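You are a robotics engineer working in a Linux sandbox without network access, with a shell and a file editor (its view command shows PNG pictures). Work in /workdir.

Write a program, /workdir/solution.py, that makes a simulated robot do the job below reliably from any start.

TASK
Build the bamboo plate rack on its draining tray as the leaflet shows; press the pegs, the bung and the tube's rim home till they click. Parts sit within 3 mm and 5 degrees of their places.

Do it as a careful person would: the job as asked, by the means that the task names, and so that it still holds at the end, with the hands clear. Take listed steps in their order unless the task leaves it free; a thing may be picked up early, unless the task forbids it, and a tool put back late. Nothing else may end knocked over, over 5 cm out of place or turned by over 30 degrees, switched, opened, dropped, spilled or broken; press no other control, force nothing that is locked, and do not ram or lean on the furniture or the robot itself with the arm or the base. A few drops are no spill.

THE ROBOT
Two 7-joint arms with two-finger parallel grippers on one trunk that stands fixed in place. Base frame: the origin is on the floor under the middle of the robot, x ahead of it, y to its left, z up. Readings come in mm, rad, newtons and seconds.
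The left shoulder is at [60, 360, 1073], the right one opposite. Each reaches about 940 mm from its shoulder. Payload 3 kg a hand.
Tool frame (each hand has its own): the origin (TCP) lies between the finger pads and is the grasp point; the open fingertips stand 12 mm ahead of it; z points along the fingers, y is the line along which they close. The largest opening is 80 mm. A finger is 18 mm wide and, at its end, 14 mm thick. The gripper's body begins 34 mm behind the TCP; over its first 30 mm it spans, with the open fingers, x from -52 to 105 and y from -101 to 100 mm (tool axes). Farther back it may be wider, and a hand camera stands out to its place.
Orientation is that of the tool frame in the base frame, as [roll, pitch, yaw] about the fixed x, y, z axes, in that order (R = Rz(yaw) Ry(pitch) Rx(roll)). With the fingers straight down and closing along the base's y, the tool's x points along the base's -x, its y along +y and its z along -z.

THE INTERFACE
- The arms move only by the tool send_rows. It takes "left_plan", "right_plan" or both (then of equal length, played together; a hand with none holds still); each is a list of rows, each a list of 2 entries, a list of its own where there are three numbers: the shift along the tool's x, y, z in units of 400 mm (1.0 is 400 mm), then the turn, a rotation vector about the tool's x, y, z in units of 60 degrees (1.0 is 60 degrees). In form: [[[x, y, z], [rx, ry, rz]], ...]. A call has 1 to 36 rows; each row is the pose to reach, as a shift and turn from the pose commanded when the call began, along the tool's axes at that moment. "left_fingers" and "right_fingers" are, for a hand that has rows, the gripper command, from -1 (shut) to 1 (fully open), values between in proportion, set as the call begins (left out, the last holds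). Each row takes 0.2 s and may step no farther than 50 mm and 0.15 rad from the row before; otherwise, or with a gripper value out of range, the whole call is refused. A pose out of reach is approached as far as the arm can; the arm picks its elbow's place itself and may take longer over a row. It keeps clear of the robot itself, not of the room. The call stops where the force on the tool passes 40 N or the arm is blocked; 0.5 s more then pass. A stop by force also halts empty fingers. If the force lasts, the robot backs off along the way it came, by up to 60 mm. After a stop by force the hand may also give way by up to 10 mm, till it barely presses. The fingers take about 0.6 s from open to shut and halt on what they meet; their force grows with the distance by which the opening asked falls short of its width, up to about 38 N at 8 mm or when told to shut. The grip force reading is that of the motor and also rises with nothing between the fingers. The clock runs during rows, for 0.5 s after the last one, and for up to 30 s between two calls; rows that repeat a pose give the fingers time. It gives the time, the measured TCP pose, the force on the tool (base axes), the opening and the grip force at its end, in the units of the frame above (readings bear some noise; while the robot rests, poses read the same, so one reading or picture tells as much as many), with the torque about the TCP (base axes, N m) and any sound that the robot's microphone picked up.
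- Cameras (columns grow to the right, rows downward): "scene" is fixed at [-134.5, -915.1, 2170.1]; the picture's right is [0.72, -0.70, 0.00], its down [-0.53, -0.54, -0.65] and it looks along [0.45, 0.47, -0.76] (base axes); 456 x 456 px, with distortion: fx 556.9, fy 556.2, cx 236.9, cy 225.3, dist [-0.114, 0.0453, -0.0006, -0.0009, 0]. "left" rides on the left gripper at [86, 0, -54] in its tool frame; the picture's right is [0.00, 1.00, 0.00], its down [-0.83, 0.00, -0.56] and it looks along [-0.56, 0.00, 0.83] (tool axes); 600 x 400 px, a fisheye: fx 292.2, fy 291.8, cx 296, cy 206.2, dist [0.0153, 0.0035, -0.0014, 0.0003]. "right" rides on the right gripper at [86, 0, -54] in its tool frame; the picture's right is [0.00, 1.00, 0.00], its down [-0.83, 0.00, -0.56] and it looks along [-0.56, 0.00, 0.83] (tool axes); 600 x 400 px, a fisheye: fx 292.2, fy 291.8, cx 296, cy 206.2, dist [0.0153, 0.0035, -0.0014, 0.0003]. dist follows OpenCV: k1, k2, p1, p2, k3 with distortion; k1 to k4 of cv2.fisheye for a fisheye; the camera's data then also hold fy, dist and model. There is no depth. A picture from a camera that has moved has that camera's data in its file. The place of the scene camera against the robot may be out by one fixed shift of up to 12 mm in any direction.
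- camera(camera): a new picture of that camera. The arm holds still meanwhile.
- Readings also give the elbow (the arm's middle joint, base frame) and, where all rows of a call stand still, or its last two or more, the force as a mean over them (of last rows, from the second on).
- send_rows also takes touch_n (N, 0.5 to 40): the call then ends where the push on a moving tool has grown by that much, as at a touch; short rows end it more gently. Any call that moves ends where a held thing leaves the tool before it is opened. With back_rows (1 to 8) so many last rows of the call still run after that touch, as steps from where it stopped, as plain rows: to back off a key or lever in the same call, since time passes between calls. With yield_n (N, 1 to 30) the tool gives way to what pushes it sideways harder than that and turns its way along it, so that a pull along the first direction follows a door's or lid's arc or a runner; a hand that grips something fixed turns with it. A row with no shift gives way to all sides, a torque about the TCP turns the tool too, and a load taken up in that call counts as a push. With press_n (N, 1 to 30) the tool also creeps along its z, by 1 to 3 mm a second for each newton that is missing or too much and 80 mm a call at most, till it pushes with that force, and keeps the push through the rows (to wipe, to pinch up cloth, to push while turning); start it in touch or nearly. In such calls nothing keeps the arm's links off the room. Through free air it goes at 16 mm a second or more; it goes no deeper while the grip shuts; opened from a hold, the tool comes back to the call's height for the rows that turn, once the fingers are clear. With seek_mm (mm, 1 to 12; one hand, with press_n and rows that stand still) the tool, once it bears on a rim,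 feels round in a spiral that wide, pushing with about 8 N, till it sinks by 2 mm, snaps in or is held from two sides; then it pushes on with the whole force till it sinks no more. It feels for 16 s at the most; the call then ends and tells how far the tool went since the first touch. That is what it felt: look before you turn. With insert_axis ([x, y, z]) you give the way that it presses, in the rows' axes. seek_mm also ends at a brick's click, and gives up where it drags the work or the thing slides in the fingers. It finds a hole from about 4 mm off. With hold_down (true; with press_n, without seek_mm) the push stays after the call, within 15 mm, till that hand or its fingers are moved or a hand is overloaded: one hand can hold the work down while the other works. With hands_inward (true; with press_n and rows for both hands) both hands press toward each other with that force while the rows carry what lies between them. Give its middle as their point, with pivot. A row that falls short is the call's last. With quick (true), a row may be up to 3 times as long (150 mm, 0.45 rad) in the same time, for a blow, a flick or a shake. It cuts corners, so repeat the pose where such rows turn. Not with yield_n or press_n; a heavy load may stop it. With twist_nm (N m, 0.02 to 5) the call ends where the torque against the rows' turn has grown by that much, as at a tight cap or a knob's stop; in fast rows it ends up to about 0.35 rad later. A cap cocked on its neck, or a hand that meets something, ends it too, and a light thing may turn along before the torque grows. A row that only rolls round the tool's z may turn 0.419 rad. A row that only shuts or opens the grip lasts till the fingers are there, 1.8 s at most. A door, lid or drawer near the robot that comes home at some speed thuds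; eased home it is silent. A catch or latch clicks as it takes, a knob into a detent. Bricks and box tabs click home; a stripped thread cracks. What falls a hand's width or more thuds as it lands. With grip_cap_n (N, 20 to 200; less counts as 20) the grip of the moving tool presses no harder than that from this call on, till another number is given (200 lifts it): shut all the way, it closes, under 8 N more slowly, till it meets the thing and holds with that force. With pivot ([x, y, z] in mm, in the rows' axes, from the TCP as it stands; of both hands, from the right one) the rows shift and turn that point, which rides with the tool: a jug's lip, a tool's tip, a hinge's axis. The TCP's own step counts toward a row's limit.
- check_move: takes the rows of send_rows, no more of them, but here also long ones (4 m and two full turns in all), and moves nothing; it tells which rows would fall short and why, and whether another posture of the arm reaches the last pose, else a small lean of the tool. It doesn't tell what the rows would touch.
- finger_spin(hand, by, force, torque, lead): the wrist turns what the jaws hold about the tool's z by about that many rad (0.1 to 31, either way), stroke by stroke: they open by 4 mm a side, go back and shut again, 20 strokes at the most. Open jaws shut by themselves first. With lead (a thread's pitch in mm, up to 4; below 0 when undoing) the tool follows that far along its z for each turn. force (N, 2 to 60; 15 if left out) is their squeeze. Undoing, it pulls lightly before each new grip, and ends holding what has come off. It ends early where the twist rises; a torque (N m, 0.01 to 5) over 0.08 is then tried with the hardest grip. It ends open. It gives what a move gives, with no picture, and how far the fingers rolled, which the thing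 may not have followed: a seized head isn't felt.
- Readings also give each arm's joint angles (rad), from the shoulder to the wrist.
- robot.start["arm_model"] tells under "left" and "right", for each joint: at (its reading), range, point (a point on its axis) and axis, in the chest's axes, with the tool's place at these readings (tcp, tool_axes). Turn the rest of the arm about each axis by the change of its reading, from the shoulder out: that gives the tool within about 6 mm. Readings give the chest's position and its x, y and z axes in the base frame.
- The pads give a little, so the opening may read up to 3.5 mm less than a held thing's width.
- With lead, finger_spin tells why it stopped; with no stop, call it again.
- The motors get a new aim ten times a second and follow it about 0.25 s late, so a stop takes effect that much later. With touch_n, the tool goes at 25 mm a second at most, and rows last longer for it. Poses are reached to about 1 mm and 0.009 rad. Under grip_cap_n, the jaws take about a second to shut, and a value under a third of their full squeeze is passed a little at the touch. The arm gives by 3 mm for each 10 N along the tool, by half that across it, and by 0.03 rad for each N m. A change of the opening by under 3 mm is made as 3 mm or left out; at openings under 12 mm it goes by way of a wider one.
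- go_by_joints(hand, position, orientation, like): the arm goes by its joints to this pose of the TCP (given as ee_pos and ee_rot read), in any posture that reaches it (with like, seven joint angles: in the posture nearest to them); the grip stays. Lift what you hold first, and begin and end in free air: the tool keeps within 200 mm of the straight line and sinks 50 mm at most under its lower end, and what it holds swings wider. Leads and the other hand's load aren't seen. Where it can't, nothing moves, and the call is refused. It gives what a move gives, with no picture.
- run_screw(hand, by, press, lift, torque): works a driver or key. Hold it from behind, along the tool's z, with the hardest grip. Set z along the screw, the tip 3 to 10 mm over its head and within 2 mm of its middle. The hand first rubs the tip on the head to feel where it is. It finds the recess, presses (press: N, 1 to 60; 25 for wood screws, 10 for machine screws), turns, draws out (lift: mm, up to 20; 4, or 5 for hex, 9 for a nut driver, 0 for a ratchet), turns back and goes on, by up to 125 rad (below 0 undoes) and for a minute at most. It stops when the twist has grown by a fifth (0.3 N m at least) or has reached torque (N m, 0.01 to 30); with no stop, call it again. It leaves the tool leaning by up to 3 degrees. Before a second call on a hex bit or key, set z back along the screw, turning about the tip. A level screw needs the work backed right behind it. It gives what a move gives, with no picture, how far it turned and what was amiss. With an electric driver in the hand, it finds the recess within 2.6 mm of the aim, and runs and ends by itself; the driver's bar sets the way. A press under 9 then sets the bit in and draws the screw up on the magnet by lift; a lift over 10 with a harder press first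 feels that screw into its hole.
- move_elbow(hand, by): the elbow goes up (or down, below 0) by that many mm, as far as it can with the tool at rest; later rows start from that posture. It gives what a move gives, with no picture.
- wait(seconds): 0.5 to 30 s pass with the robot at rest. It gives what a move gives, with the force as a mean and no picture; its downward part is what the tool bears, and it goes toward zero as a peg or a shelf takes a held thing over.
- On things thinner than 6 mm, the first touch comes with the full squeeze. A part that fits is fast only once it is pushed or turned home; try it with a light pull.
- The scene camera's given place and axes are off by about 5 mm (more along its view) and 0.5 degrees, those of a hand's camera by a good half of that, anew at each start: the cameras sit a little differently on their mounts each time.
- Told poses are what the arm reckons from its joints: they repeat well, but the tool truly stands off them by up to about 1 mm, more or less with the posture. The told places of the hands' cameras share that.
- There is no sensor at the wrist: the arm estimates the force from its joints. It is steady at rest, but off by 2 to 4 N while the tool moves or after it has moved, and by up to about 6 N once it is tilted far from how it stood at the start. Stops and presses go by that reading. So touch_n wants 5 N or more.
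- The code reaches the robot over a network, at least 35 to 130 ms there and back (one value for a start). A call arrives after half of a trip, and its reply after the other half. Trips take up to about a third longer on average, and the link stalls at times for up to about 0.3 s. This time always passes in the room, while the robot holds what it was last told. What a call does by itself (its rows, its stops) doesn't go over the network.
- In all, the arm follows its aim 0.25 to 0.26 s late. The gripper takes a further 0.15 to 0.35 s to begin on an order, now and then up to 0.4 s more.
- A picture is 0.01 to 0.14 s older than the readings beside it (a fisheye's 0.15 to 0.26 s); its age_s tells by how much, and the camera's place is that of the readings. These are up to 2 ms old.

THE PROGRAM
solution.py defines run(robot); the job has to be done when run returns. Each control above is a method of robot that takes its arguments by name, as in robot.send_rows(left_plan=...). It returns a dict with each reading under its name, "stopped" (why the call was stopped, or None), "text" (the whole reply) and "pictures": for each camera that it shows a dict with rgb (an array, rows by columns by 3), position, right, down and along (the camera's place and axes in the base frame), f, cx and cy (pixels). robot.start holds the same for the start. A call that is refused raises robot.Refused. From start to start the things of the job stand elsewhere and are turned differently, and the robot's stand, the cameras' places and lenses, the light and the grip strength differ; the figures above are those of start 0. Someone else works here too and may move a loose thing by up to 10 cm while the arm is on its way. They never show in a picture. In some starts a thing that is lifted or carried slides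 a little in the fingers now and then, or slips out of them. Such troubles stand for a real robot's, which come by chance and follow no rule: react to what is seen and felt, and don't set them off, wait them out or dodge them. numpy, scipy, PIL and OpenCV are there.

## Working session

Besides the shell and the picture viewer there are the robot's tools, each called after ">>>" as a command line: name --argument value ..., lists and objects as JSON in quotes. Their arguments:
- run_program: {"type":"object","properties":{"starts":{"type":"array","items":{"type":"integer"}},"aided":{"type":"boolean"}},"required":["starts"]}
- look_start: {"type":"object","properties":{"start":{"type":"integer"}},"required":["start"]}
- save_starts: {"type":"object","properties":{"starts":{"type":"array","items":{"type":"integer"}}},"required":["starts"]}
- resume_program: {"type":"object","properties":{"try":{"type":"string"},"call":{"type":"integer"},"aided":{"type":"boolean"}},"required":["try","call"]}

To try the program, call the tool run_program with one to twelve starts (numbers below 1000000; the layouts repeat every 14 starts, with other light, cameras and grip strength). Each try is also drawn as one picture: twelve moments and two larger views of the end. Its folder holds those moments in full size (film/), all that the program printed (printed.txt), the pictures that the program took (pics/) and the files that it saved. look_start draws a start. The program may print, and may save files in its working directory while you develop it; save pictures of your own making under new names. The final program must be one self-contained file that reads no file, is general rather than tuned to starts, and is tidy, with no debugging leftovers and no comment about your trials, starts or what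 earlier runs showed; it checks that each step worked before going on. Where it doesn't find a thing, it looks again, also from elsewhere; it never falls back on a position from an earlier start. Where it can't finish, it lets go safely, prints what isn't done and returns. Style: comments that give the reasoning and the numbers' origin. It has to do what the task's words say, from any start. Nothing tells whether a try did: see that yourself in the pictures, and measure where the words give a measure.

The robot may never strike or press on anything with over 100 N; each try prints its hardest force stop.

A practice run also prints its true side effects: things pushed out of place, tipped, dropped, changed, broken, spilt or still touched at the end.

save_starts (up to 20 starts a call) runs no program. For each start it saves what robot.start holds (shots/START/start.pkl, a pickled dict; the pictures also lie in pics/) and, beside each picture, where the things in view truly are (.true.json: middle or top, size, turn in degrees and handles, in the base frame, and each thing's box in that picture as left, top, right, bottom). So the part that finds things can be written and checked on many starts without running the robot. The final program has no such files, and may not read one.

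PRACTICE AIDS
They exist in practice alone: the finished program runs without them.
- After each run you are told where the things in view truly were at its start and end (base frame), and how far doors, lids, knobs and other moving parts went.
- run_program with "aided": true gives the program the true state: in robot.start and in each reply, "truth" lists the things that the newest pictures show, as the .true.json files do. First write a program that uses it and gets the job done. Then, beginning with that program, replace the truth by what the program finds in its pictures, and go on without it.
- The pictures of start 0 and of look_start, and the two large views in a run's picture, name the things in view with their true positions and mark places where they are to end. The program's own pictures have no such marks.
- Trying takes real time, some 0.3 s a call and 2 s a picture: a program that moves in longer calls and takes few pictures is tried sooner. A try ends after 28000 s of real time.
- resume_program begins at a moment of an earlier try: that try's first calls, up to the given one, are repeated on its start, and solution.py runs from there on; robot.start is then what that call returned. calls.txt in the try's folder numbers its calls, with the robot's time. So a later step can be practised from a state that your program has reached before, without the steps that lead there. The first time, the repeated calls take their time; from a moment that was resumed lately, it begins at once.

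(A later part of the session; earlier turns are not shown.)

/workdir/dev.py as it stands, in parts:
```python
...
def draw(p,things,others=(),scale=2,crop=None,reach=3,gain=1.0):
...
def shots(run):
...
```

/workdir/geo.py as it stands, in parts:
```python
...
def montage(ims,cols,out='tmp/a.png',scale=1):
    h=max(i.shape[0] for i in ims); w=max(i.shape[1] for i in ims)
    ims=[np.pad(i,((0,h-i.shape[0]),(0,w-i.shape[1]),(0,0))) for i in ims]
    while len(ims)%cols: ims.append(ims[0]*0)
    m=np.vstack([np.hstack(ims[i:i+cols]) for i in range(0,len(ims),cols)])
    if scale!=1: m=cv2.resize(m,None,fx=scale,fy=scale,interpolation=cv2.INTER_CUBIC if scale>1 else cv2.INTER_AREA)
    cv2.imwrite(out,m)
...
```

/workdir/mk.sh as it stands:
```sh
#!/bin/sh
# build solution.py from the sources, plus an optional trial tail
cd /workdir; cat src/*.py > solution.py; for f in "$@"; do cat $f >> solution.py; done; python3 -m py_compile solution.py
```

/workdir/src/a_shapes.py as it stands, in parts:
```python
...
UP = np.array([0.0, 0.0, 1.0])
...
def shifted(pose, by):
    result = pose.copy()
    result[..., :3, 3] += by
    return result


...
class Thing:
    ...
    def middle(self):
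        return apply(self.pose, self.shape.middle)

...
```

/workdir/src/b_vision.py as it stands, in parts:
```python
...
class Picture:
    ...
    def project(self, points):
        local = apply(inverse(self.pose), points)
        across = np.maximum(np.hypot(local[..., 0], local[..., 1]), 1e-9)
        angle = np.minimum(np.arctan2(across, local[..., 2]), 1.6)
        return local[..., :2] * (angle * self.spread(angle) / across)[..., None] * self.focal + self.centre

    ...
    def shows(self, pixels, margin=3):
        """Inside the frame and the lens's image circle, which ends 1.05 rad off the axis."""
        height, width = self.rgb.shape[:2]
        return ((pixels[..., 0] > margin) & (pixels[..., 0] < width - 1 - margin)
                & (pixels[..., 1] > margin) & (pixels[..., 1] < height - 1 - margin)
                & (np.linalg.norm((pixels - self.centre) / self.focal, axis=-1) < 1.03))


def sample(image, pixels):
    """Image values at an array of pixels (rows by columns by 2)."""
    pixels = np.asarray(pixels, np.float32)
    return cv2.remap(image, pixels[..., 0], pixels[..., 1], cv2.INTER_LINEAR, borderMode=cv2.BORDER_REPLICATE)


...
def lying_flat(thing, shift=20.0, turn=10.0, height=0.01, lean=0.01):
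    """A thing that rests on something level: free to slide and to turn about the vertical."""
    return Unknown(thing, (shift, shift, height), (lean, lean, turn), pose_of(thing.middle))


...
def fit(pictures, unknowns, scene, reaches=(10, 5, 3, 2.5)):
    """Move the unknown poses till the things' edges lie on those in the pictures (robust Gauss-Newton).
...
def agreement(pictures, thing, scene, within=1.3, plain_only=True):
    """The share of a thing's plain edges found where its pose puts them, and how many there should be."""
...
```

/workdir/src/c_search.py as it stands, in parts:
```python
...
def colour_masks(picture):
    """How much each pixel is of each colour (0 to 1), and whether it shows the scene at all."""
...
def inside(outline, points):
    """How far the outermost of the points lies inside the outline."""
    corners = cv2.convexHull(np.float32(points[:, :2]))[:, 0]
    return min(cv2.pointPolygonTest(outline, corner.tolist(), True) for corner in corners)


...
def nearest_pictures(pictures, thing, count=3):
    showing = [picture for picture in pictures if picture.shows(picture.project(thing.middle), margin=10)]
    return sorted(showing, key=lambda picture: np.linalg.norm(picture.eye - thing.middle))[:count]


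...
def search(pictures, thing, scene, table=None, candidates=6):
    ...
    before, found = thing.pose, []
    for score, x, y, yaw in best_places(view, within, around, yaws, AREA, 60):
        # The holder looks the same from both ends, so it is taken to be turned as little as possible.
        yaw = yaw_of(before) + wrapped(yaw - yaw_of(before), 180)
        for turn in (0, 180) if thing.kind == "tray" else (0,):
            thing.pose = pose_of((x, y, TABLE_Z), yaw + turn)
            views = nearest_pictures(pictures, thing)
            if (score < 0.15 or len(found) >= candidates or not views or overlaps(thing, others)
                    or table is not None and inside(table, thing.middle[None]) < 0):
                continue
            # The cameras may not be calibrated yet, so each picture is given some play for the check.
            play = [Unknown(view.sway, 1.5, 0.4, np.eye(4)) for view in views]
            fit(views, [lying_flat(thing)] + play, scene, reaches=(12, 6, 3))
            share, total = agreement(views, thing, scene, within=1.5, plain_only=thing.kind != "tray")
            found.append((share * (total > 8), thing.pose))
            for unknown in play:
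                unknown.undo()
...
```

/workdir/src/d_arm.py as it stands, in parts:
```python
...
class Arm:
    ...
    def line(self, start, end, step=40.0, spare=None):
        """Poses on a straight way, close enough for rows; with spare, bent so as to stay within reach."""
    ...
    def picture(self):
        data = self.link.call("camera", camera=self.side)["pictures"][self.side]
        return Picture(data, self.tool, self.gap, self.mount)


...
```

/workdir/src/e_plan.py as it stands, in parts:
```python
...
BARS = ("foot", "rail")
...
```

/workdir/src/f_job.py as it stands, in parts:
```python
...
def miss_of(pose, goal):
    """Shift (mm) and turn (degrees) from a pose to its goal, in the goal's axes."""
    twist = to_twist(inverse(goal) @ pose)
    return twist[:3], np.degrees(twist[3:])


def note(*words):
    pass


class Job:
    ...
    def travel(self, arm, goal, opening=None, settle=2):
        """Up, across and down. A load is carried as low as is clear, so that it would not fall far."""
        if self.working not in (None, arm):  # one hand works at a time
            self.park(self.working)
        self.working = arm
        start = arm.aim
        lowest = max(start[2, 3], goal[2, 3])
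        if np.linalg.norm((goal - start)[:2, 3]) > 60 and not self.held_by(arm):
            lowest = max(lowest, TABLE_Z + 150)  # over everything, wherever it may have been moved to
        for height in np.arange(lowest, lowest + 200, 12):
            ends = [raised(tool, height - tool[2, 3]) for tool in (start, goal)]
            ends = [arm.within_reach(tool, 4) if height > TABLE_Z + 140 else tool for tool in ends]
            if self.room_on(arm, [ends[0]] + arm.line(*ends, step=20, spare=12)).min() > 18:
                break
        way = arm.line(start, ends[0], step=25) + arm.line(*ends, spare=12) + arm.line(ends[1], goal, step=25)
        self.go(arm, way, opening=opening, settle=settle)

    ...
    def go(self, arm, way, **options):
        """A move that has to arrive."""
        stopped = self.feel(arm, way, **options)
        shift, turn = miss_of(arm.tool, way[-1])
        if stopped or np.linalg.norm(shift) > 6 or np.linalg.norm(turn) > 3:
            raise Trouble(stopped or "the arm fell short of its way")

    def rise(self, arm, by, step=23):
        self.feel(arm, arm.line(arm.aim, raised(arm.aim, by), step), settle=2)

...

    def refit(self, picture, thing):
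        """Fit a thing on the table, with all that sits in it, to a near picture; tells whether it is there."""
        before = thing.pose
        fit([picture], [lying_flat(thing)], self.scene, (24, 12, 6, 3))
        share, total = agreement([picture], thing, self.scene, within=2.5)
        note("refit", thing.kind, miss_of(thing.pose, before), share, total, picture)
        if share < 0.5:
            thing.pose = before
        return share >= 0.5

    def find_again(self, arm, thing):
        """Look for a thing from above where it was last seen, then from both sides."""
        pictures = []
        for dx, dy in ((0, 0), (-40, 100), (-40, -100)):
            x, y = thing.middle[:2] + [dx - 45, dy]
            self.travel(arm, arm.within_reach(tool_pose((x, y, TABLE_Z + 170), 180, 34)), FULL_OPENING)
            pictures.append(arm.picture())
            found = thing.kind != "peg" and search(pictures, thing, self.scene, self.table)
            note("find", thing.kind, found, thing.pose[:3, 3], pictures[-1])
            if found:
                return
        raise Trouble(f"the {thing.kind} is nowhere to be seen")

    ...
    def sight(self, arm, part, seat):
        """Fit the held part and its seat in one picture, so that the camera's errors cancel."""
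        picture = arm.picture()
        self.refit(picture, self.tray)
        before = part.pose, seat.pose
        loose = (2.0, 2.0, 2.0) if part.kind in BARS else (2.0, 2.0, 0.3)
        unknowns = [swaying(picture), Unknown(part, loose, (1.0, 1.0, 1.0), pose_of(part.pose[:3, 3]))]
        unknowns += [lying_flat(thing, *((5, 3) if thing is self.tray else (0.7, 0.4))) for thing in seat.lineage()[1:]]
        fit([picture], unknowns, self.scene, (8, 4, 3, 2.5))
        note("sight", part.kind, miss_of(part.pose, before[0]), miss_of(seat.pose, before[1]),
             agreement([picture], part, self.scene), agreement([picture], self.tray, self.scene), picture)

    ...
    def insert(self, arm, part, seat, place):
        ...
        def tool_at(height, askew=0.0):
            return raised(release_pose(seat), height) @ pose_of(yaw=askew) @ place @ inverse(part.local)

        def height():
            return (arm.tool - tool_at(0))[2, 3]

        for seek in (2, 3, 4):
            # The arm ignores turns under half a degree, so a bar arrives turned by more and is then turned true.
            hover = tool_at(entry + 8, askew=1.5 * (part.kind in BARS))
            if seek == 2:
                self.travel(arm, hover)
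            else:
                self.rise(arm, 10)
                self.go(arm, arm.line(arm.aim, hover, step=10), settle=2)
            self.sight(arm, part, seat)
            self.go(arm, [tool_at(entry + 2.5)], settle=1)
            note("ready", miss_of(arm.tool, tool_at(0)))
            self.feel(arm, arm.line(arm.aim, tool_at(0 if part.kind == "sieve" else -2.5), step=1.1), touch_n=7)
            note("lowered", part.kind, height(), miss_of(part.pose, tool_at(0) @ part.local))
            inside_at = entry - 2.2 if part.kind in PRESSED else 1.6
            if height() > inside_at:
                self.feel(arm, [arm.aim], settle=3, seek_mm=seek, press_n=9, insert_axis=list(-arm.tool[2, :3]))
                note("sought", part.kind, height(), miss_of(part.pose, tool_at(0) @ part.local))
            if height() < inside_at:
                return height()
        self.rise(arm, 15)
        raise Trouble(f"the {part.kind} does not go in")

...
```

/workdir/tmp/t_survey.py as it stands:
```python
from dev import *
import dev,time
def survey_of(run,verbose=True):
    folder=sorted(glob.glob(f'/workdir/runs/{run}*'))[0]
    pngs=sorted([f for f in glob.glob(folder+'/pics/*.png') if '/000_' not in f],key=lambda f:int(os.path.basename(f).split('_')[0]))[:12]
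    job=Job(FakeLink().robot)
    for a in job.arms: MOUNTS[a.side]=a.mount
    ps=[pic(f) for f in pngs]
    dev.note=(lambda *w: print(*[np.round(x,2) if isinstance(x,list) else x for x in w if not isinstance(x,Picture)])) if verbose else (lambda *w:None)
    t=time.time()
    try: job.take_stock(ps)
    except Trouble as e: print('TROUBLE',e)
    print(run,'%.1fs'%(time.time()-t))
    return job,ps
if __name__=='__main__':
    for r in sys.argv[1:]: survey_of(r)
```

```bash
cd /workdir && python3 - <<'E'
p='src/c_search.py'; s=open(p).read()
s=s.replace('''    showing = [picture for picture in pictures if picture.shows(picture.project(thing.middle), margin=10)]
''','''    showing = [picture for picture in pictures for pixel in [picture.project(thing.middle)]
               if picture.shows(pixel, margin=10) and sample(colour_masks(picture)["seen"], [[pixel]]) > 0.99]
''')
s=s.replace("inside(table, thing.middle[None]) < 0):","inside(table, thing.middle[None]) < -10):")
open(p,'w').write(s)
p='src/f_job.py'; s=open(p).read()
i=s.index('    def refit(self'); j=s.index('    def find_again')
s=s[:i]+'''    def refit(self, picture, thing):
        """Fit a thing at rest, with all that sits in it, to a near picture; tells whether it is there.

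        It is first taken to be where it was: a wide search can lock on to shading in a poorly seen direction.
        """
        before, fits = thing.pose, []
        for shift, turn, reaches in ((0.7, 0.5, (9, 5, 3)), (10, 10, (24, 12, 6, 3))):
            thing.pose = before
            fit([picture], [lying_flat(thing, shift, turn)], self.scene, reaches)
            fits.append((agreement([picture], thing, self.scene, within=2.0)[0] - 0.1 * len(fits), thing.pose))
            if fits[-1][0] > 0.8:
                break
        share, pose = max(fits, key=lambda entry: entry[0])
        thing.pose = pose if share >= 0.5 else before
        note("refit", thing.kind, miss_of(thing.pose, before), [entry[0] for entry in fits], picture)
        return share >= 0.5

'''+s[j:]
s=s.replace("*((5, 3) if thing is self.tray else (0.7, 0.4))","0.7, 0.4")
s=s.replace('''            hover = tool_at(entry + 8, askew=1.5 * (part.kind in BARS))
            if seek == 2:
                self.travel(arm, hover)
            else:
                self.rise(arm, 10)
                self.go(arm, arm.line(arm.aim, hover, step=10), settle=2)
            self.sight(arm, part, seat)
            self.go(arm, [tool_at(entry + 2.5)], settle=1)
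''','''            hover = tool_at(entry + 8, askew=1.5 * (part.kind in BARS))
            if part.kind in BARS:  # it would hide its own seat from the camera
                aside = seat.pose[:3, 1] * np.sign(seat.pose[:3, 1] @ (arm.shoulder - hover[:3, 3]))
                hover = shifted(hover, 30 * aside + 22 * UP)
            if seek > 2:
                self.rise(arm, 10)
            self.travel(arm, hover)
            self.sight(arm, part, seat)
            if part.kind in BARS:
                self.go(arm, arm.line(arm.aim, tool_at(entry + 30, askew=1.5), step=12))
            self.go(arm, arm.line(arm.aim, tool_at(entry + 2.5), step=10), settle=1)
''')
s=s.replace('''        start = arm.aim
        lowest =''','''        start = arm.aim
        if np.linalg.norm((goal - start)[:2, 3]) < 8:
            return self.go(arm, arm.line(start, goal, step=20), opening=opening, settle=settle)
        lowest =''')
open(p,'w').write(s)
E
./py tmp/t_survey.py 023_start5 023_start6 | paste -sd' ' | sed 's/search //g; s/s tray/s\ntray/g'; ./mk.sh tmp/log.py
```

```text
tray [0.75 0.95] tube [0.81 0.21 0.19 0.21 0.21 0.1 ] holder [0.97 0.08 0.1  0.11 0.07 0.08] rail [0.91 0.95 0.29 0.42 0.41 0.24] rail [0.91 0.29 0.42 0.41 0.13 0.1 ] foot [0.91 0.98 0.13 0.14] foot [0.91] bung [0.99 0.   0.   0.   0.   0.  ] rim [0.93 0.23 0.02] sieve [0.89 0.   0.   0.   0.03] surveyed all 023_start5 18.0s
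tray [0.92 0.71] tube [0.89 0.11 0.09] holder [0.95 0.31 0.11 0.23 0.03 0.04] rail [0.88 0.8  0.25 0.37 0.38 0.37] rail [0.8  0.25 0.37 0.38 0.19 0.26] foot [0.94 0.89 0.27 0.19] foot [0.89 0.27] bung [0.99 0.   0.   0.   0.  ] rim [0.93 0.   0.22 0.03 0.13] sieve [1. 0. 0.] surveyed all 023_start6 17.7s
```

>>> run_program --starts '[5,6,7,9,10,11]'

```text
start 5: the program ran to its end; ended at 328 s after 123 calls; force stops 0; side effects: none; picture: runs/024_start5/film.png
truly, at the start (base frame, mm): draining tray middle [701.0, 44.0, 751.0], turned -97.0 degrees; rack foot middle [713.0, 278.0, 752.0], turned 1.0 degrees; rack rail middle [898.0, 141.0, 751.0], turned 104.0 degrees; rack foot middle [829.0, 367.0, 752.0], turned 19.0 degrees; rack rail middle [671.0, 472.0, 751.0], turned 68.0 degrees; drain sieve middle [564.0, -224.0, 744.0], turned 99.0 degrees; chopstick tube middle [744.0, -371.0, 792.0], turned 99.0 degrees; rack peg middle [664.0, -192.0, 784.0], turned -96.0 degrees; rack peg middle [707.0, -196.0, 784.0], turned -96.0 degrees; rack peg middle [751.0, -201.0, 784.0], turned -96.0 degrees; rack peg middle [795.0, -205.0, 784.0], turned -96.0 degrees; rack peg middle [839.0, -210.0, 784.0], turned -96.0 degrees; rack peg middle [659.0, -236.0, 784.0], turned -96.0 degrees; rack peg middle [703.0, -240.0, 784.0], turned -96.0 degrees; rack peg middle [747.0, -245.0, 784.0], turned -96.0 degrees; rack peg middle [791.0, -249.0, 784.0], turned -96.0 degrees
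truly, at the end (base frame, mm): draining tray middle [701.0, 45.0, 751.0], turned -98.0 degrees; rack foot middle [720.0, 177.0, 756.0], turned -8.0 degrees; rack rail middle [898.0, 141.0, 751.0], turned 104.0 degrees; rack foot middle [833.0, 329.0, 750.0], turned 27.0 degrees; rack rail middle [671.0, 472.0, 751.0], turned 68.0 degrees; drain sieve middle [564.0, -224.0, 744.0], turned 99.0 degrees; chopstick tube middle [744.0, -371.0, 792.0], turned 99.0 degrees; rack peg middle [664.0, -192.0, 784.0], turned -96.0 degrees; rack peg middle [707.0, -196.0, 784.0], turned -96.0 degrees; rack peg middle [751.0, -201.0, 784.0], turned -96.0 degrees; rack peg middle [795.0, -205.0, 784.0], turned -96.0 degrees; rack peg middle [839.0, -210.0, 784.0], turned -96.0 degrees; rack peg middle [659.0, -236.0, 784.0], turned -96.0 degrees; rack peg middle [703.0, -240.0, 784.0], turned -96.0 degrees; rack peg middle [747.0, -245.0, 784.0], turned -96.0 degrees; rack peg middle [791.0, -249.0, 784.0], turned -96.0 degrees
Not finished: the foot would not go to its place

start 6: the program ran to its end; ended at 243 s after 95 calls; force stops 0; side effects: rack rail0 is still touched; picture: runs/024_start6/film.png
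truly, at the start (base frame, mm): draining tray middle [717.0, 95.0, 751.0], turned 15.0 degrees; rack foot middle [692.0, 317.0, 752.0], turned -13.0 degrees; rack rail middle [704.0, 440.0, 751.0], turned -4.0 degrees; rack foot middle [891.0, 282.0, 752.0], turned 21.0 degrees; rack rail middle [790.0, 563.0, 751.0], turned 30.0 degrees; drain sieve middle [742.0, -355.0, 744.0], turned 59.0 degrees; chopstick tube middle [579.0, -156.0, 792.0], turned 121.0 degrees; rack peg middle [681.0, -88.0, 784.0], turned -92.0 degrees; rack peg middle [725.0, -89.0, 784.0], turned -92.0 degrees; rack peg middle [769.0, -90.0, 784.0], turned -92.0 degrees; rack peg middle [813.0, -92.0, 784.0], turned -92.0 degrees; rack peg middle [857.0, -93.0, 784.0], turned -92.0 degrees; rack peg middle [680.0, -132.0, 784.0], turned -92.0 degrees; rack peg middle [724.0, -133.0, 784.0], turned -92.0 degrees; rack peg middle [768.0, -134.0, 784.0], turned -92.0 degrees; rack peg middle [812.0, -136.0, 784.0], turned -92.0 degrees
truly, at the end (base frame, mm): draining tray middle [724.0, 97.0, 751.0], turned 14.0 degrees; rack foot middle [615.0, 132.0, 760.0], turned -44.0 degrees; rack rail middle [599.0, 25.0, 763.0], turned -76.0 degrees; rack foot middle [891.0, 282.0, 752.0], turned 21.0 degrees; rack rail middle [790.0, 563.0, 751.0], turned 30.0 degrees; drain sieve middle [742.0, -355.0, 744.0], turned 59.0 degrees; chopstick tube middle [579.0, -156.0, 792.0], turned 121.0 degrees; rack peg middle [681.0, -88.0, 784.0], turned -92.0 degrees; rack peg middle [725.0, -89.0, 784.0], turned -92.0 degrees; rack peg middle [769.0, -90.0, 784.0], turned -92.0 degrees; rack peg middle [813.0, -92.0, 784.0], turned -92.0 degrees; rack peg middle [857.0, -93.0, 784.0], turned -92.0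 degrees; rack peg middle [680.0, -132.0, 784.0], turned -92.0 degrees; rack peg middle [724.0, -133.0, 784.0], turned -92.0 degrees; rack peg middle [768.0, -134.0, 784.0], turned -92.0 degrees; rack peg middle [812.0, -136.0, 784.0], turned -92.0 degrees
Not finished: the arm fell short of its way

start 7: the program ran to its end; ended at 201 s after 75 calls; force stops 0; side effects: rack foot0 is still touched; picture: runs/024_start7/film.png
truly, at the start (base frame, mm): draining tray middle [788.0, -101.0, 751.0], turned -80.0 degrees; rack foot middle [735.0, 116.0, 752.0], turned 1.0 degrees; rack rail middle [760.0, 245.0, 751.0], turned 0.0 degrees; rack foot middle [669.0, 165.0, 752.0], turned -177.0 degrees; rack rail middle [781.0, 371.0, 751.0], turned 30.0 degrees; drain sieve middle [631.0, -367.0, 744.0], turned 140.0 degrees; chopstick tube middle [576.0, -459.0, 792.0], turned -38.0 degrees; rack peg middle [735.0, -370.0, 784.0], turned -81.0 degrees; rack peg middle [778.0, -363.0, 784.0], turned -81.0 degrees; rack peg middle [822.0, -356.0, 784.0], turned -81.0 degrees; rack peg middle [865.0, -349.0, 784.0], turned -81.0 degrees; rack peg middle [908.0, -342.0, 784.0], turned -81.0 degrees; rack peg middle [742.0, -413.0, 784.0], turned -81.0 degrees; rack peg middle [785.0, -406.0, 784.0], turned -81.0 degrees; rack peg middle [829.0, -399.0, 784.0], turned -81.0 degrees; rack peg middle [872.0, -392.0, 784.0], turned -81.0 degrees
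truly, at the end (base frame, mm): draining tray middle [789.0, -102.0, 751.0], turned -79.0 degrees; rack foot middle [788.0, 37.0, 771.0], turned -169.0 degrees; rack rail middle [760.0, 245.0, 751.0], turned 0.0 degrees; rack foot middle [669.0, 165.0, 752.0], turned -177.0 degrees; rack rail middle [781.0, 371.0, 751.0], turned 30.0 degrees; drain sieve middle [631.0, -367.0, 744.0], turned 140.0 degrees; chopstick tube middle [576.0, -459.0, 792.0], turned -38.0 degrees; rack peg middle [735.0, -370.0, 784.0], turned -81.0 degrees; rack peg middle [778.0, -363.0, 784.0], turned -81.0 degrees; rack peg middle [822.0, -356.0, 784.0], turned -81.0 degrees; rack peg middle [865.0, -349.0, 784.0], turned -81.0 degrees; rack peg middle [908.0, -342.0, 784.0], turned -81.0 degrees; rack peg middle [742.0, -413.0, 784.0], turned -81.0 degrees; rack peg middle [785.0, -406.0, 784.0], turned -81.0 degrees; rack peg middle [829.0, -399.0, 784.0], turned -81.0 degrees; rack peg middle [872.0, -392.0, 784.0], turned -81.0 degrees
Not finished: the foot does not go in

start 9: the program ran to its end; ended at 434 s after 208 calls; force stops 0; side effects: rack peg9 is still touched; picture: runs/024_start9/film.png
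truly, at the start (base frame, mm): draining tray middle [744.0, -44.0, 751.0], turned 99.0 degrees; rack foot middle [699.0, 420.0, 752.0], turned 114.0 degrees; rack rail middle [678.0, 245.0, 751.0], turned 0.0 degrees; rack foot middle [829.0, 173.0, 752.0], turned 2.0 degrees; rack rail middle [762.0, 289.0, 751.0], turned 3.0 degrees; drain sieve middle [570.0, -227.0, 744.0], turned -149.0 degrees; chopstick tube middle [929.0, -390.0, 792.0], turned -138.0 degrees; rack peg middle [631.0, -323.0, 784.0], turned -97.0 degrees; rack peg middle [675.0, -328.0, 784.0], turned -97.0 degrees; rack peg middle [718.0, -334.0, 784.0], turned -97.0 degrees; rack peg middle [762.0, -340.0, 784.0], turned -97.0 degrees; rack peg middle [806.0, -345.0, 784.0], turned -97.0 degrees; rack peg middle [625.0, -366.0, 784.0], turned -97.0 degrees; rack peg middle [669.0, -372.0, 784.0], turned -97.0 degrees; rack peg middle [713.0, -378.0, 784.0], turned -97.0 degrees; rack peg middle [756.0, -383.0, 784.0], turned -97.0 degrees
truly, at the end (base frame, mm): draining tray middle [743.0, -45.0, 751.0], turned 99.0 degrees; rack foot middle [734.0, 11.0, 756.0], turned 9.0 degrees; rack rail middle [712.0, -90.0, 765.0], turned -81.0 degrees; rack foot middle [764.0, -178.0, 756.0], turned 9.0 degrees; rack rail middle [787.0, -77.0, 765.0], turned -81.0 degrees; drain sieve middle [570.0, -227.0, 744.0], turned -149.0 degrees; chopstick tube middle [929.0, -390.0, 792.0], turned -138.0 degrees; rack peg middle [627.0, -318.0, 784.0], turned -98.0 degrees; rack peg middle [671.0, -324.0, 784.0], turned -98.0 degrees; rack peg middle [715.0, -330.0, 784.0], turned -98.0 degrees; rack peg middle [758.0, -336.0, 784.0], turned -98.0 degrees; rack peg middle [802.0, -342.0, 784.0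], turned -98.0 degrees; rack peg middle [700.0, -19.0, 804.0], turned -172.0 degrees; rack peg middle [706.0, -54.0, 804.0], turned -66.0 degrees; rack peg middle [712.0, -90.0, 804.0], turned -66.0 degrees; rack peg middle [717.0, -125.0, 803.0], turned -66.0 degrees
Not finished: the arm fell short of its way

start 10: the program ran to its end; ended at 408 s after 182 calls; force stops 0; side effects: none; picture: runs/024_start10/film.png
truly, at the start (base frame, mm): draining tray middle [788.0, 2.0, 751.0], turned -78.0 degrees; rack foot middle [774.0, 240.0, 752.0], turned 3.0 degrees; rack rail middle [690.0, 491.0, 751.0], turned -17.0 degrees; rack foot middle [615.0, 227.0, 752.0], turned -80.0 degrees; rack rail middle [820.0, 343.0, 751.0], turned 170.0 degrees; drain sieve middle [603.0, -461.0, 744.0], turned 57.0 degrees; chopstick tube middle [844.0, -416.0, 792.0], turned -60.0 degrees; rack peg middle [636.0, -227.0, 784.0], turned -92.0 degrees; rack peg middle [680.0, -228.0, 784.0], turned -92.0 degrees; rack peg middle [724.0, -230.0, 784.0], turned -92.0 degrees; rack peg middle [768.0, -231.0, 784.0], turned -92.0 degrees; rack peg middle [812.0, -232.0, 784.0], turned -92.0 degrees; rack peg middle [635.0, -271.0, 784.0], turned -92.0 degrees; rack peg middle [679.0, -272.0, 784.0], turned -92.0 degrees; rack peg middle [723.0, -274.0, 784.0], turned -92.0 degrees; rack peg middle [767.0, -275.0, 784.0], turned -92.0 degrees
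truly, at the end (base frame, mm): draining tray middle [782.0, 0.0, 751.0], turned -76.0 degrees; rack foot middle [751.0, 130.0, 756.0], turned 13.0 degrees; rack rail middle [736.0, 28.0, 765.0], turned -76.0 degrees; rack foot middle [796.0, -56.0, 756.0], turned -166.0 degrees; rack rail middle [810.0, 46.0, 767.0], turned 103.0 degrees; drain sieve middle [603.0, -461.0, 744.0], turned 57.0 degrees; chopstick tube middle [844.0, -416.0, 792.0], turned -60.0 degrees; rack peg middle [820.0, -26.0, 805.0], turned -76.0 degrees; rack peg middle [681.0, -229.0, 784.0], turned -91.0 degrees; rack peg middle [725.0, -230.0, 784.0], turned -91.0 degrees; rack peg middle [824.0, 82.0, 777.0], turned 171.0 degrees; rack peg middle [813.0, -232.0, 784.0], turned -91.0 degrees; rack peg middle [637.0, -271.0, 784.0], turned -91.0 degrees; rack peg middle [681.0, -273.0, 784.0], turned -91.0 degrees; rack peg middle [725.0, -274.0, 784.0], turned -91.0 degrees; rack peg middle [769.0, -275.0, 784.0], turned -91.0 degrees
Not finished: the fingers did not close on what they should

start 11: the program ran to its end; ended at 603 s after 271 calls; force stops 0; side effects: rack peg4 is still touched; picture: runs/024_start11/film.png
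truly, at the start (base frame, mm): draining tray middle [766.0, -76.0, 751.0], turned 174.0 degrees; rack foot middle [650.0, 157.0, 752.0], turned 53.0 degrees; rack rail middle [841.0, 336.0, 751.0], turned -177.0 degrees; rack foot middle [809.0, 220.0, 752.0], turned -33.0 degrees; rack rail middle [674.0, 420.0, 751.0], turned 15.0 degrees; drain sieve middle [684.0, -437.0, 744.0], turned 36.0 degrees; chopstick tube middle [771.0, -439.0, 792.0], turned -71.0 degrees; rack peg middle [610.0, -285.0, 784.0], turned -74.0 degrees; rack peg middle [652.0, -273.0, 784.0], turned -74.0 degrees; rack peg middle [694.0, -261.0, 784.0], turned -74.0 degrees; rack peg middle [737.0, -249.0, 784.0], turned -74.0 degrees; rack peg middle [779.0, -237.0, 784.0], turned -74.0 degrees; rack peg middle [622.0, -328.0, 784.0], turned -74.0 degrees; rack peg middle [664.0, -316.0, 784.0], turned -74.0 degrees; rack peg middle [706.0, -303.0, 784.0], turned -74.0 degrees; rack peg middle [749.0, -291.0, 784.0], turned -74.0 degrees
truly, at the end (base frame, mm): draining tray middle [721.0, -88.0, 751.0], turned 175.0 degrees; rack foot middle [854.0, -101.0, 756.0], turned 85.0 degrees; rack rail middle [761.0, -54.0, 765.0], turned 174.0 degrees; rack foot middle [663.0, -83.0, 756.0], turned -95.0 degrees; rack rail middle [754.0, -130.0, 765.0], turned 174.0 degrees; drain sieve middle [684.0, -437.0, 744.0], turned 36.0 degrees; chopstick tube middle [771.0, -439.0, 792.0], turned -71.0 degrees; rack peg middle [826.0, -137.0, 804.0], turned -81.0 degrees; rack peg middle [798.0, -57.0, 804.0], turned 56.0 degrees; rack peg middle [761.0, -54.0, 804.0], turned -95.0 degrees; rack peg middle [726.0, -50.0, 804.0], turned -96.0 degrees; rack peg middle [692.0, -46.0, 815.0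], turned -95.0 degrees; rack peg middle [833.0, -61.0, 804.0], turned 84.0 degrees; rack peg middle [791.0, -134.0, 804.0], turned -171.0 degrees; rack peg middle [755.0, -130.0, 804.0], turned -171.0 degrees; rack peg middle [719.0, -126.0, 804.0], turned -171.0 degrees
Not finished: the arm fell short of its way
```

```bash
cd /workdir && echo ---5; ./lg 024_start5 150 | grep -E "SLIP|^plan|^find|left the tool|^search foot|^refit foot" | tail -12; echo ---6; ./lg 024_start6 200 | sed -n '/placed bung/,$p' | cut -c1-190 | grep -v "^refit tray\|^search"; tail -3 runs/024_start6/log.txt | cut -c1-330
```

```text
---5
plan foot left 0.01 [27.16 0. 0. ] [-15. 0. 22.5] True
refit foot ([0. 0. 0.] [0. 0. 0.]) (0.43 0.33) pic108
search foot (0.46)
find foot True [832.82 326.74 740. ] pic111
plan foot left 0.01 [27.12 0. 0. ] [-15. 0. 22.5] True
refit foot ([0. 0. 0.] [0. 0. 0.]) (0.44 0.33) pic114
search foot (0.46)
find foot True [832.67 326.68 740. ] pic117
plan foot left 0.01 [27.16 0. 0. ] [-15. 0. 22.5] True
refit foot ([0. 0. 0.] [0. 0. 0.]) (0.43 0.33) pic120
search foot (0.46)
find foot True [832.64 326.74 740. ] pic123
---6
placed bung 0.61 ([0.12 -0.22 0.42] [0.37 0.02 0. ]) (0.98 35.98) pic58
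plan foot left 0.00 [-13.15 -0. -0. ] [0. 0. 22.5] True
refit foot ([-0.02 -0.97 -0. ] [-0. 0. -0.12]) (0.81) pic61
gripped 19.40 ([0.29 0.01 0.2 ] [-0.02 0.17 -0.06])
 #66 t162.7 send l n13 p[568.3 71.2 801.8] F[0.2 -0.4 -0.5] q3=0.13 gap0.0 row 10: the held thing left the tool; the commanded pose is now the measured one
SLIPPED foot [568.49 71.01 779.5 ]
find foot True [664.81 438.13 740. ] pic70
plan foot left 0.61 [-3.67 -0. -0. ] [0. 0. 22.5] True
refit foot ([0.64 1.74 -0. ] [-0. -0. -0.12]) (1.00) pic73
gripped 21.70 ([0.14 -0.23 0.2 ] [0.03 0.11 -0.15])
sight foot ([1.25 -0.41 5.44] [0.32 -0.23 0.43]) ([-0.07 -0.13 0. ] [0. 0. 0.12]) (0.45 69.83) (0.90 61.75) pic79
ready ([-0.18 0.66 -13.24] [-0.09 -0.45 -0.14])
 #82 t194.7 send l n15 {'touch_n': 7} p[587.7 61.8 773.7] F[-1. -2.1 1.3] q3=0.16 gap21.7 row 4: TOUCH
lowered foot 13.33 ([0.4 0.77 13.34] [0.09 -0.45 0.14])
 #83 t211.9 send l n4 {'seek_mm': 2, 'press_n': 9} p[590.1 62.2 773.7] F[-1.7 -0.6 7.1] q3=0.16 gap21.7 the left went: [2.1, -0.1, 0.0]
sought foot 13.33 ([0.55 3.22 13.34] [0.15 -0.23 0.54])
sight foot ([0.66 -0.89 0.41] [-0.06 -0.99 -0.2 ]) ([0.05 -1.23 0. ] [0. -0. -0.01]) (0.46 71.22) (0.77 52.76) pic86
ready ([-0.82 0.83 -13.73] [-0.32 -0.24 0.26])
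 #89 t219.6 send l n15 {'touch_n': 7} p[589.7 63. 774. ] F[-1.3 -1.3 0.7] q3=0.16 gap21.7 row 4: TOUCH
lowered foot 14.00 ([0.55 0.85 14. ] [0.38 -0.24 -0.27])
 #90 t236.8 send l n4 {'seek_mm': 3, 'press_n': 9} p[588.7 59.5 773.9] F[-0.9 -0.9 7.1] q3=0.17 gap21.7 the left went: [-0.5, -3.0, 0.0]
sought foot 13.90 ([3.66 -1.06 13.9 ] [0.09 -0.13 -0.89])
sight foot ([0. -0.37 0.43] [0.02 -0.93 0.06]) ([-0.11 0.19 0. ] [0. 0. 0.17]) (0.54 70.62) (0.79 56.25) pic93
sight foot ([ 0.   -0.37  0.43] [ 0.02 -0.93  0.06]) ([-0.11  0.19  0.  ] [0.   0.   0.17]) (0.54 70.62) (0.79 56.25) pic93
   #94 t241.3 send l n3  p[588.7  64.5 794.8] F[-1.1 -1.5 -0.9] q3=0.17 gap21.7 
   #95 t242.7 send l n4  p[590.   63.4 773.9] F[-2.3  0.3 13.5] q3=0.17 gap21.7 
```

```bash
cd /workdir && echo ---7; ./lg 024_start7 150 | sed -n '/plan foot/,$p' | head -12; for s in 9 11; do echo ---$s; tail -7 runs/024_start$s/log.txt | sed 's/  */ /g' | cut -c1-300; done
```

```text
---7
plan foot left 0.07 [1.11 0. 0. ] [15. 0. 22.5] True
refit foot ([-1.8 0.88 -0. ] [-0. -0. -0.1]) (0.91) pic49
gripped 19.30 ([-0.66 -0.13 0.3 ] [-0.02 0.06 0.01])
refit tray ([-1.7 16.24 0. ] [0. 0. -0.42]) (0.52 0.90) pic56
sight foot ([3.21 0.09 -0.94] [-0.38 -0.13 0.01]) ([0.14 -0.3 0. ] [0. -0. -0.04]) (0.98 82.90) (1.00 45.94) pic56
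ready ([-0.02 0.18 -8.39] [0.03 0.33 -0.08])
 #59 t132.0 send l n10 {'touch_n': 7} p[771.1 30.5 770.2] F[-1.6 -2.6 1.6] q3=0.27 gap19.3 row 9: TOUCH
lowered foot 3.59 ([-0.91 0.5 3.65] [-0.09 0.28 -0.26])
 #60 t149.1 send l n4 {'seek_mm': 2, 'press_n': 9} p[770.4 32.6 769.8] F[-1. -4.7 7.7] q3=0.28 gap19.3 the left went: [-0.4, 2.1, -0.1]
sought foot 3.19 ([-0.5 -1.45 3.2 ] [0.08 0.05 -1.06])
refit tray ([-0.03 1.91 -0. ] [0. 0. 0.4]) (1.00) pic63
sight foot ([-0.75 0.01 1.34] [-0.17 3.07 0.1 ]) ([-0.38 0.01 0. ] [0. -0. 0.15]) (0.99 80.38) (1.00 41.79) pic63
---9
 #204 t427.6 send r n5 {'fingers': -1.0} p[ 795.8 -384.2 812. ] F[0.8 0.2 1.5] q3=0.07 gap12.0 
gripped 12.00 ([ 0.74 0.33 -0. ] [0.09 0.17 0.1 ])
 #205 t428.8 send r n3 p[ 796.5 -384.1 829.3] F[-0.3 -0.3 -1.1] q3=0.07 gap11.8 
 #206 t432.5 send r n15 p[ 720.8 -158.5 854.1] F[1.1 0.5 7.1] q3=0.21 gap11.8 
refit tray ([ 0.02 0.06 -0. ] [-0. -0. 0.03]) (0.99) pic207
sight peg ([-1.68 1.57 0.01] [ 0.21 0.14 -0. ]) ([ 0.17 0.22 -0. ] [0. 0. 0.1]) (0.66 25.12) (0.98 155.71) pic207
 #208 t434.3 send r n2 p[ 724.3 -158.3 853.4] F[-2.2 0.4 18.8] q3=0.22 gap12.0 
---11
 #267 t595.8 send r n5 {'fingers': -1.0} p[ 770. -229.3 811.6] F[ 0.7 -1.2 3.7] q3=0.12 gap11.8 
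gripped 11.80 ([ 0.32 -0.15 0.39] [ 0.02 -0. -0.09])
 #268 t597.0 send r n3 p[ 769.7 -229.1 830. ] F[-1. 0.1 0. ] q3=0.12 gap11.8 
 #269 t601.2 send r n17 p[688.9 -44.5 854.7] F[-0.2 -3.5 7.2] q3=0.11 gap11.8 
refit tray ([ 0.09 1.45 -0. ] [0. 0. 0.07]) (1.00) pic270
sight peg ([-1.1 0.76 -0.03] [-0.85 -0.65 0. ]) ([ 0.75 1.45 -0. ] [-0. -0. 0.48]) (0.72 20.07) (0.97 96.59) pic270
 #271 t603.4 send r n2 p[693.2 -46. 852.2] F[ 0.7 -2.2 17.6] q3=0.12 gap11.8 
```

```bash
cd /workdir && ./lg 024_start10 140 | sed -n '/plan rail/,$p' | grep -E "^(plan|lowered|sought|placed|PEG|SLIP|gripped|pressed|sight peg)|left the" | tail -32; cat > tmp/t2.py <<'E'
from dev import *
P={p.number:p for p in shots('024_start7')}
p=P[56]; tr=p.scene[0]; ims=[]
ims.append(draw(p,[tr],p.scene,scale=1,gain=1.0))
tr.pose=P[45].scene[0].pose
ims.append(draw(p,[tr],p.scene,scale=1,gain=1.0))
ims=[cv2.resize(i[:200,:300],None,fx=2,fy=2,interpolation=cv2.INTER_CUBIC) for i in ims]
P={p.number:p for p in shots('024_start5')}
p=P[111]; ims.append(draw(p,[t for t in p.scene if t.kind=='foot'],p.scene,scale=1,gain=1.3))
P={p.number:p for p in shots('024_start9')}
p=P[207]; ims.append(draw(p,[t for t in p.scene if t.held],p.scene,scale=1,gain=1.3))
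montage(ims,2)
E
./py tmp/t2.py
```

```text
lowered peg -0.18 ([0.53 0.3 -0.18] [0.06 -0.1 -0.04])
pressed peg 15 0.02 0
placed peg 0.64 ([-0.1 -0.22 0.07] [0.26 -0.11 0. ]) (0.54 13.94) pic119
PEG 0 0 False
plan peg left 0.18 [-181.79 34. 0.02] [0. 0. 70.98] True
gripped 11.90 ([-0. -0.29 0.3 ] [-0. 0.21 -0.27])
sight peg ([0.8 -0.45 -0.01] [0.36 0.18 -0. ]) ([0.01 0.09 0. ] [-0. -0. 0.1]) (0.65 8.52) (0.94 141.33) pic127
lowered peg 5.25 ([-0.13 -0.06 5.25] [0.27 0.02 0.26])
pressed peg 15 -0.15 1
placed peg 0.36 ([-0.01 0.07 -0.34] [0.11 0.01 -0. ]) (0.87 17.61) pic133
PEG 0 4 True
plan peg right 0.51 [-91.5 45. -0. ] [0. 0. 70.85] True
gripped 11.90 ([-0.13 0.43 -0.07] [-0.1 0.21 0.01])
sight peg ([0.37 1.91 -0.01] [-0.56 0.04 0. ]) ([-0.97 -0.14 -0. ] [0. -0. -0.01]) (0.39 4.94) (0.94 114.95) pic146
lowered peg 11.34 ([-0.88 0.4 11.34] [0.01 0.19 -0.31])
sought peg 4.84 ([-0.96 -0.31 4.85] [0.24 0.14 -0.18])
pressed peg 15 -0.06 1
placed peg 0.43 ([0.01 0.15 -0.11] [-0.19 0.01 0. ]) (1.00 8.00) pic153
PEG 4 0 True
plan peg right 0.78 [88.48 40. -0. ] [0. 0. 70.98] True
gripped 12.20 ([-0.11 0.35 -0.26] [-0.17 -0.12 0.09])
sight peg ([-1.01 -1.58 -0.01] [0.17 -0.43 0. ]) ([-0.03 0.09 -0. ] [0. -0. -0.11]) (1.00 5.00) (0.95 146.05) pic161
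lowered peg 12.32 ([0.03 0.4 12.31] [0.17 0.12 0.15])
sought peg 10.82 ([0.65 -1.46 10.82] [0.06 0.34 -1.07])
sight peg ([-0.26 -0.43 -0. ] [0.16 -0.08 -0. ]) ([-1.8 -0.86 -0. ] [-0. -0. 0.06]) (1.00 5.00) (0.90 142.97) pic167
lowered peg 11.63 ([-0.26 0.25 11.63] [0.1 0.25 0.02])
sought peg -0.67 ([-1.82 4.33 -0.69] [0.39 0.08 0.05])
pressed peg 15 -1.17 0
placed peg 1.42 ([-0.56 -0.26 -0.05] [0.27 -0.52 0. ]) (0.04 13.27) pic174
PEG 3 1 False
plan peg left 0.46 [-121.03 19.98 0.02] [0. 0. 70.35] True
gripped 0.00 ([0.02 -0.26 0.06] [-0.05 0.01 0.13])
```

View /workdir/tmp/a.png

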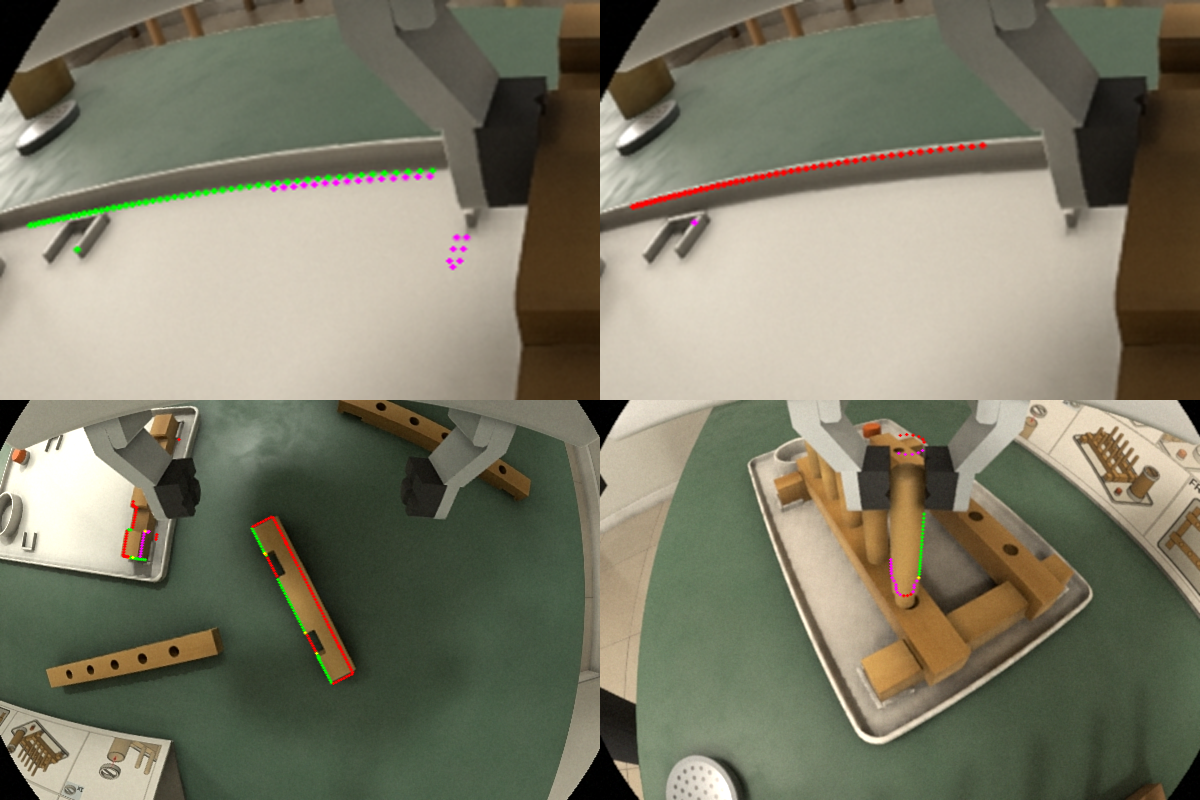

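```bash
cd /workdir && sed -n '/pic161/,/pic174/p' runs/024_start10/log.txt | grep "#" | sed 's/  */ /g' | cut -c1-230; grep -E "^(lowered|sought|placed) rail" runs/024_start10/log.txt | cut -c1-100; cat > tmp/t2.py <<'E'
from dev import *
P={p.number:p for p in shots('024_start10')}
ims=[cv2.resize(draw(P[n],[t for t in P[n].scene if t.kind in('peg','rail')],P[n].scene,scale=1,gain=1.3)[:300,120:480],None,fx=1.3,fy=1.3,interpolation=cv2.INTER_CUBIC) for n in (161,167,174)]
montage(ims,3)
E
./py tmp/t2.py
```

```text
 #162 t344.9 send r n2 p[809.8 83.6 849.4] F[-0.7 -0.7 1.4] q3=0.11 gap12.2 
 #163 t347.2 send r n16 {'touch_n': 7} p[809.7 83.4 847.4] F[-1.2 -0.7 2.2] q3=0.11 gap12.2 stopped in row 8 (right hand): TOUCH
 #164 t364.4 send r n4 {'seek_mm': 2, 'press_n': 9} p[811.2 84.7 845.9] F[-2. -3. 7.6] q3=0.10 gap11.9 the right went: [1.4, 1.2, -1.1]
 #165 t365.6 send r n3 p[810.1 84.7 850. ] F[-1.4 -1.1 -1. ] q3=0.11 gap11.9 
 #166 t366.8 send r n3 p[809.9 83. 855.3] F[-1. -1.3 -0.3] q3=0.12 gap11.9 
 #168 t368.5 send r n2 p[802.7 81. 849.2] F[ 0. -1.9 0.5] q3=0.09 gap11.9 
 #169 t370.6 send r n16 {'touch_n': 7} p[802.6 81.1 846.7] F[ 0. -1.6 1.8] q3=0.09 gap11.9 stopped in row 8 (right hand): TOUCH
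 #170 t380.6 send r n4 {'seek_mm': 3, 'press_n': 9} p[799.4 78.5 834.4] F[-1. -0.5 2.1] q3=0.09 gap11.9 the right went: [-3.2, -2.7, -12.2] | stopped in row 4 (right hand): SANK
 #171 t383.2 send r n10 {'touch_n': 15} p[800.3 79.5 833.9] F[-0.7 -1.2 15.5] q3=0.08 gap11.9 
 #172 t385.9 send r n5 {'fingers': -0.47} p[800. 79.5 834.2] F[-1.2 -0.7 0.5] q3=0.08 gap20.9 
 #173 t387.3 send r n4 p[799.4 78. 867.1] F[-1.9 -0.5 0.3] q3=0.10 gap20.9 
lowered rail 7.42 ([0.38 0.47 7.25] [0.03 0.13 0.05])
sought rail -1.28 ([-0.63  1.   -1.6 ] [0.02 0.24 0.28])
placed rail 1.30 ([ 0.75  0.64 -0.55] [-0.03 -0.09  0.17]) (0.99 202.19) pic90
lowered rail 0.02 ([0.42 0.48 0.02] [-0.1  -0.29 -0.19])
placed rail 1.34 ([0.57 0.85 0.05] [-0.31  0.14  0.1 ]) (0.91 240.93) pic104
```

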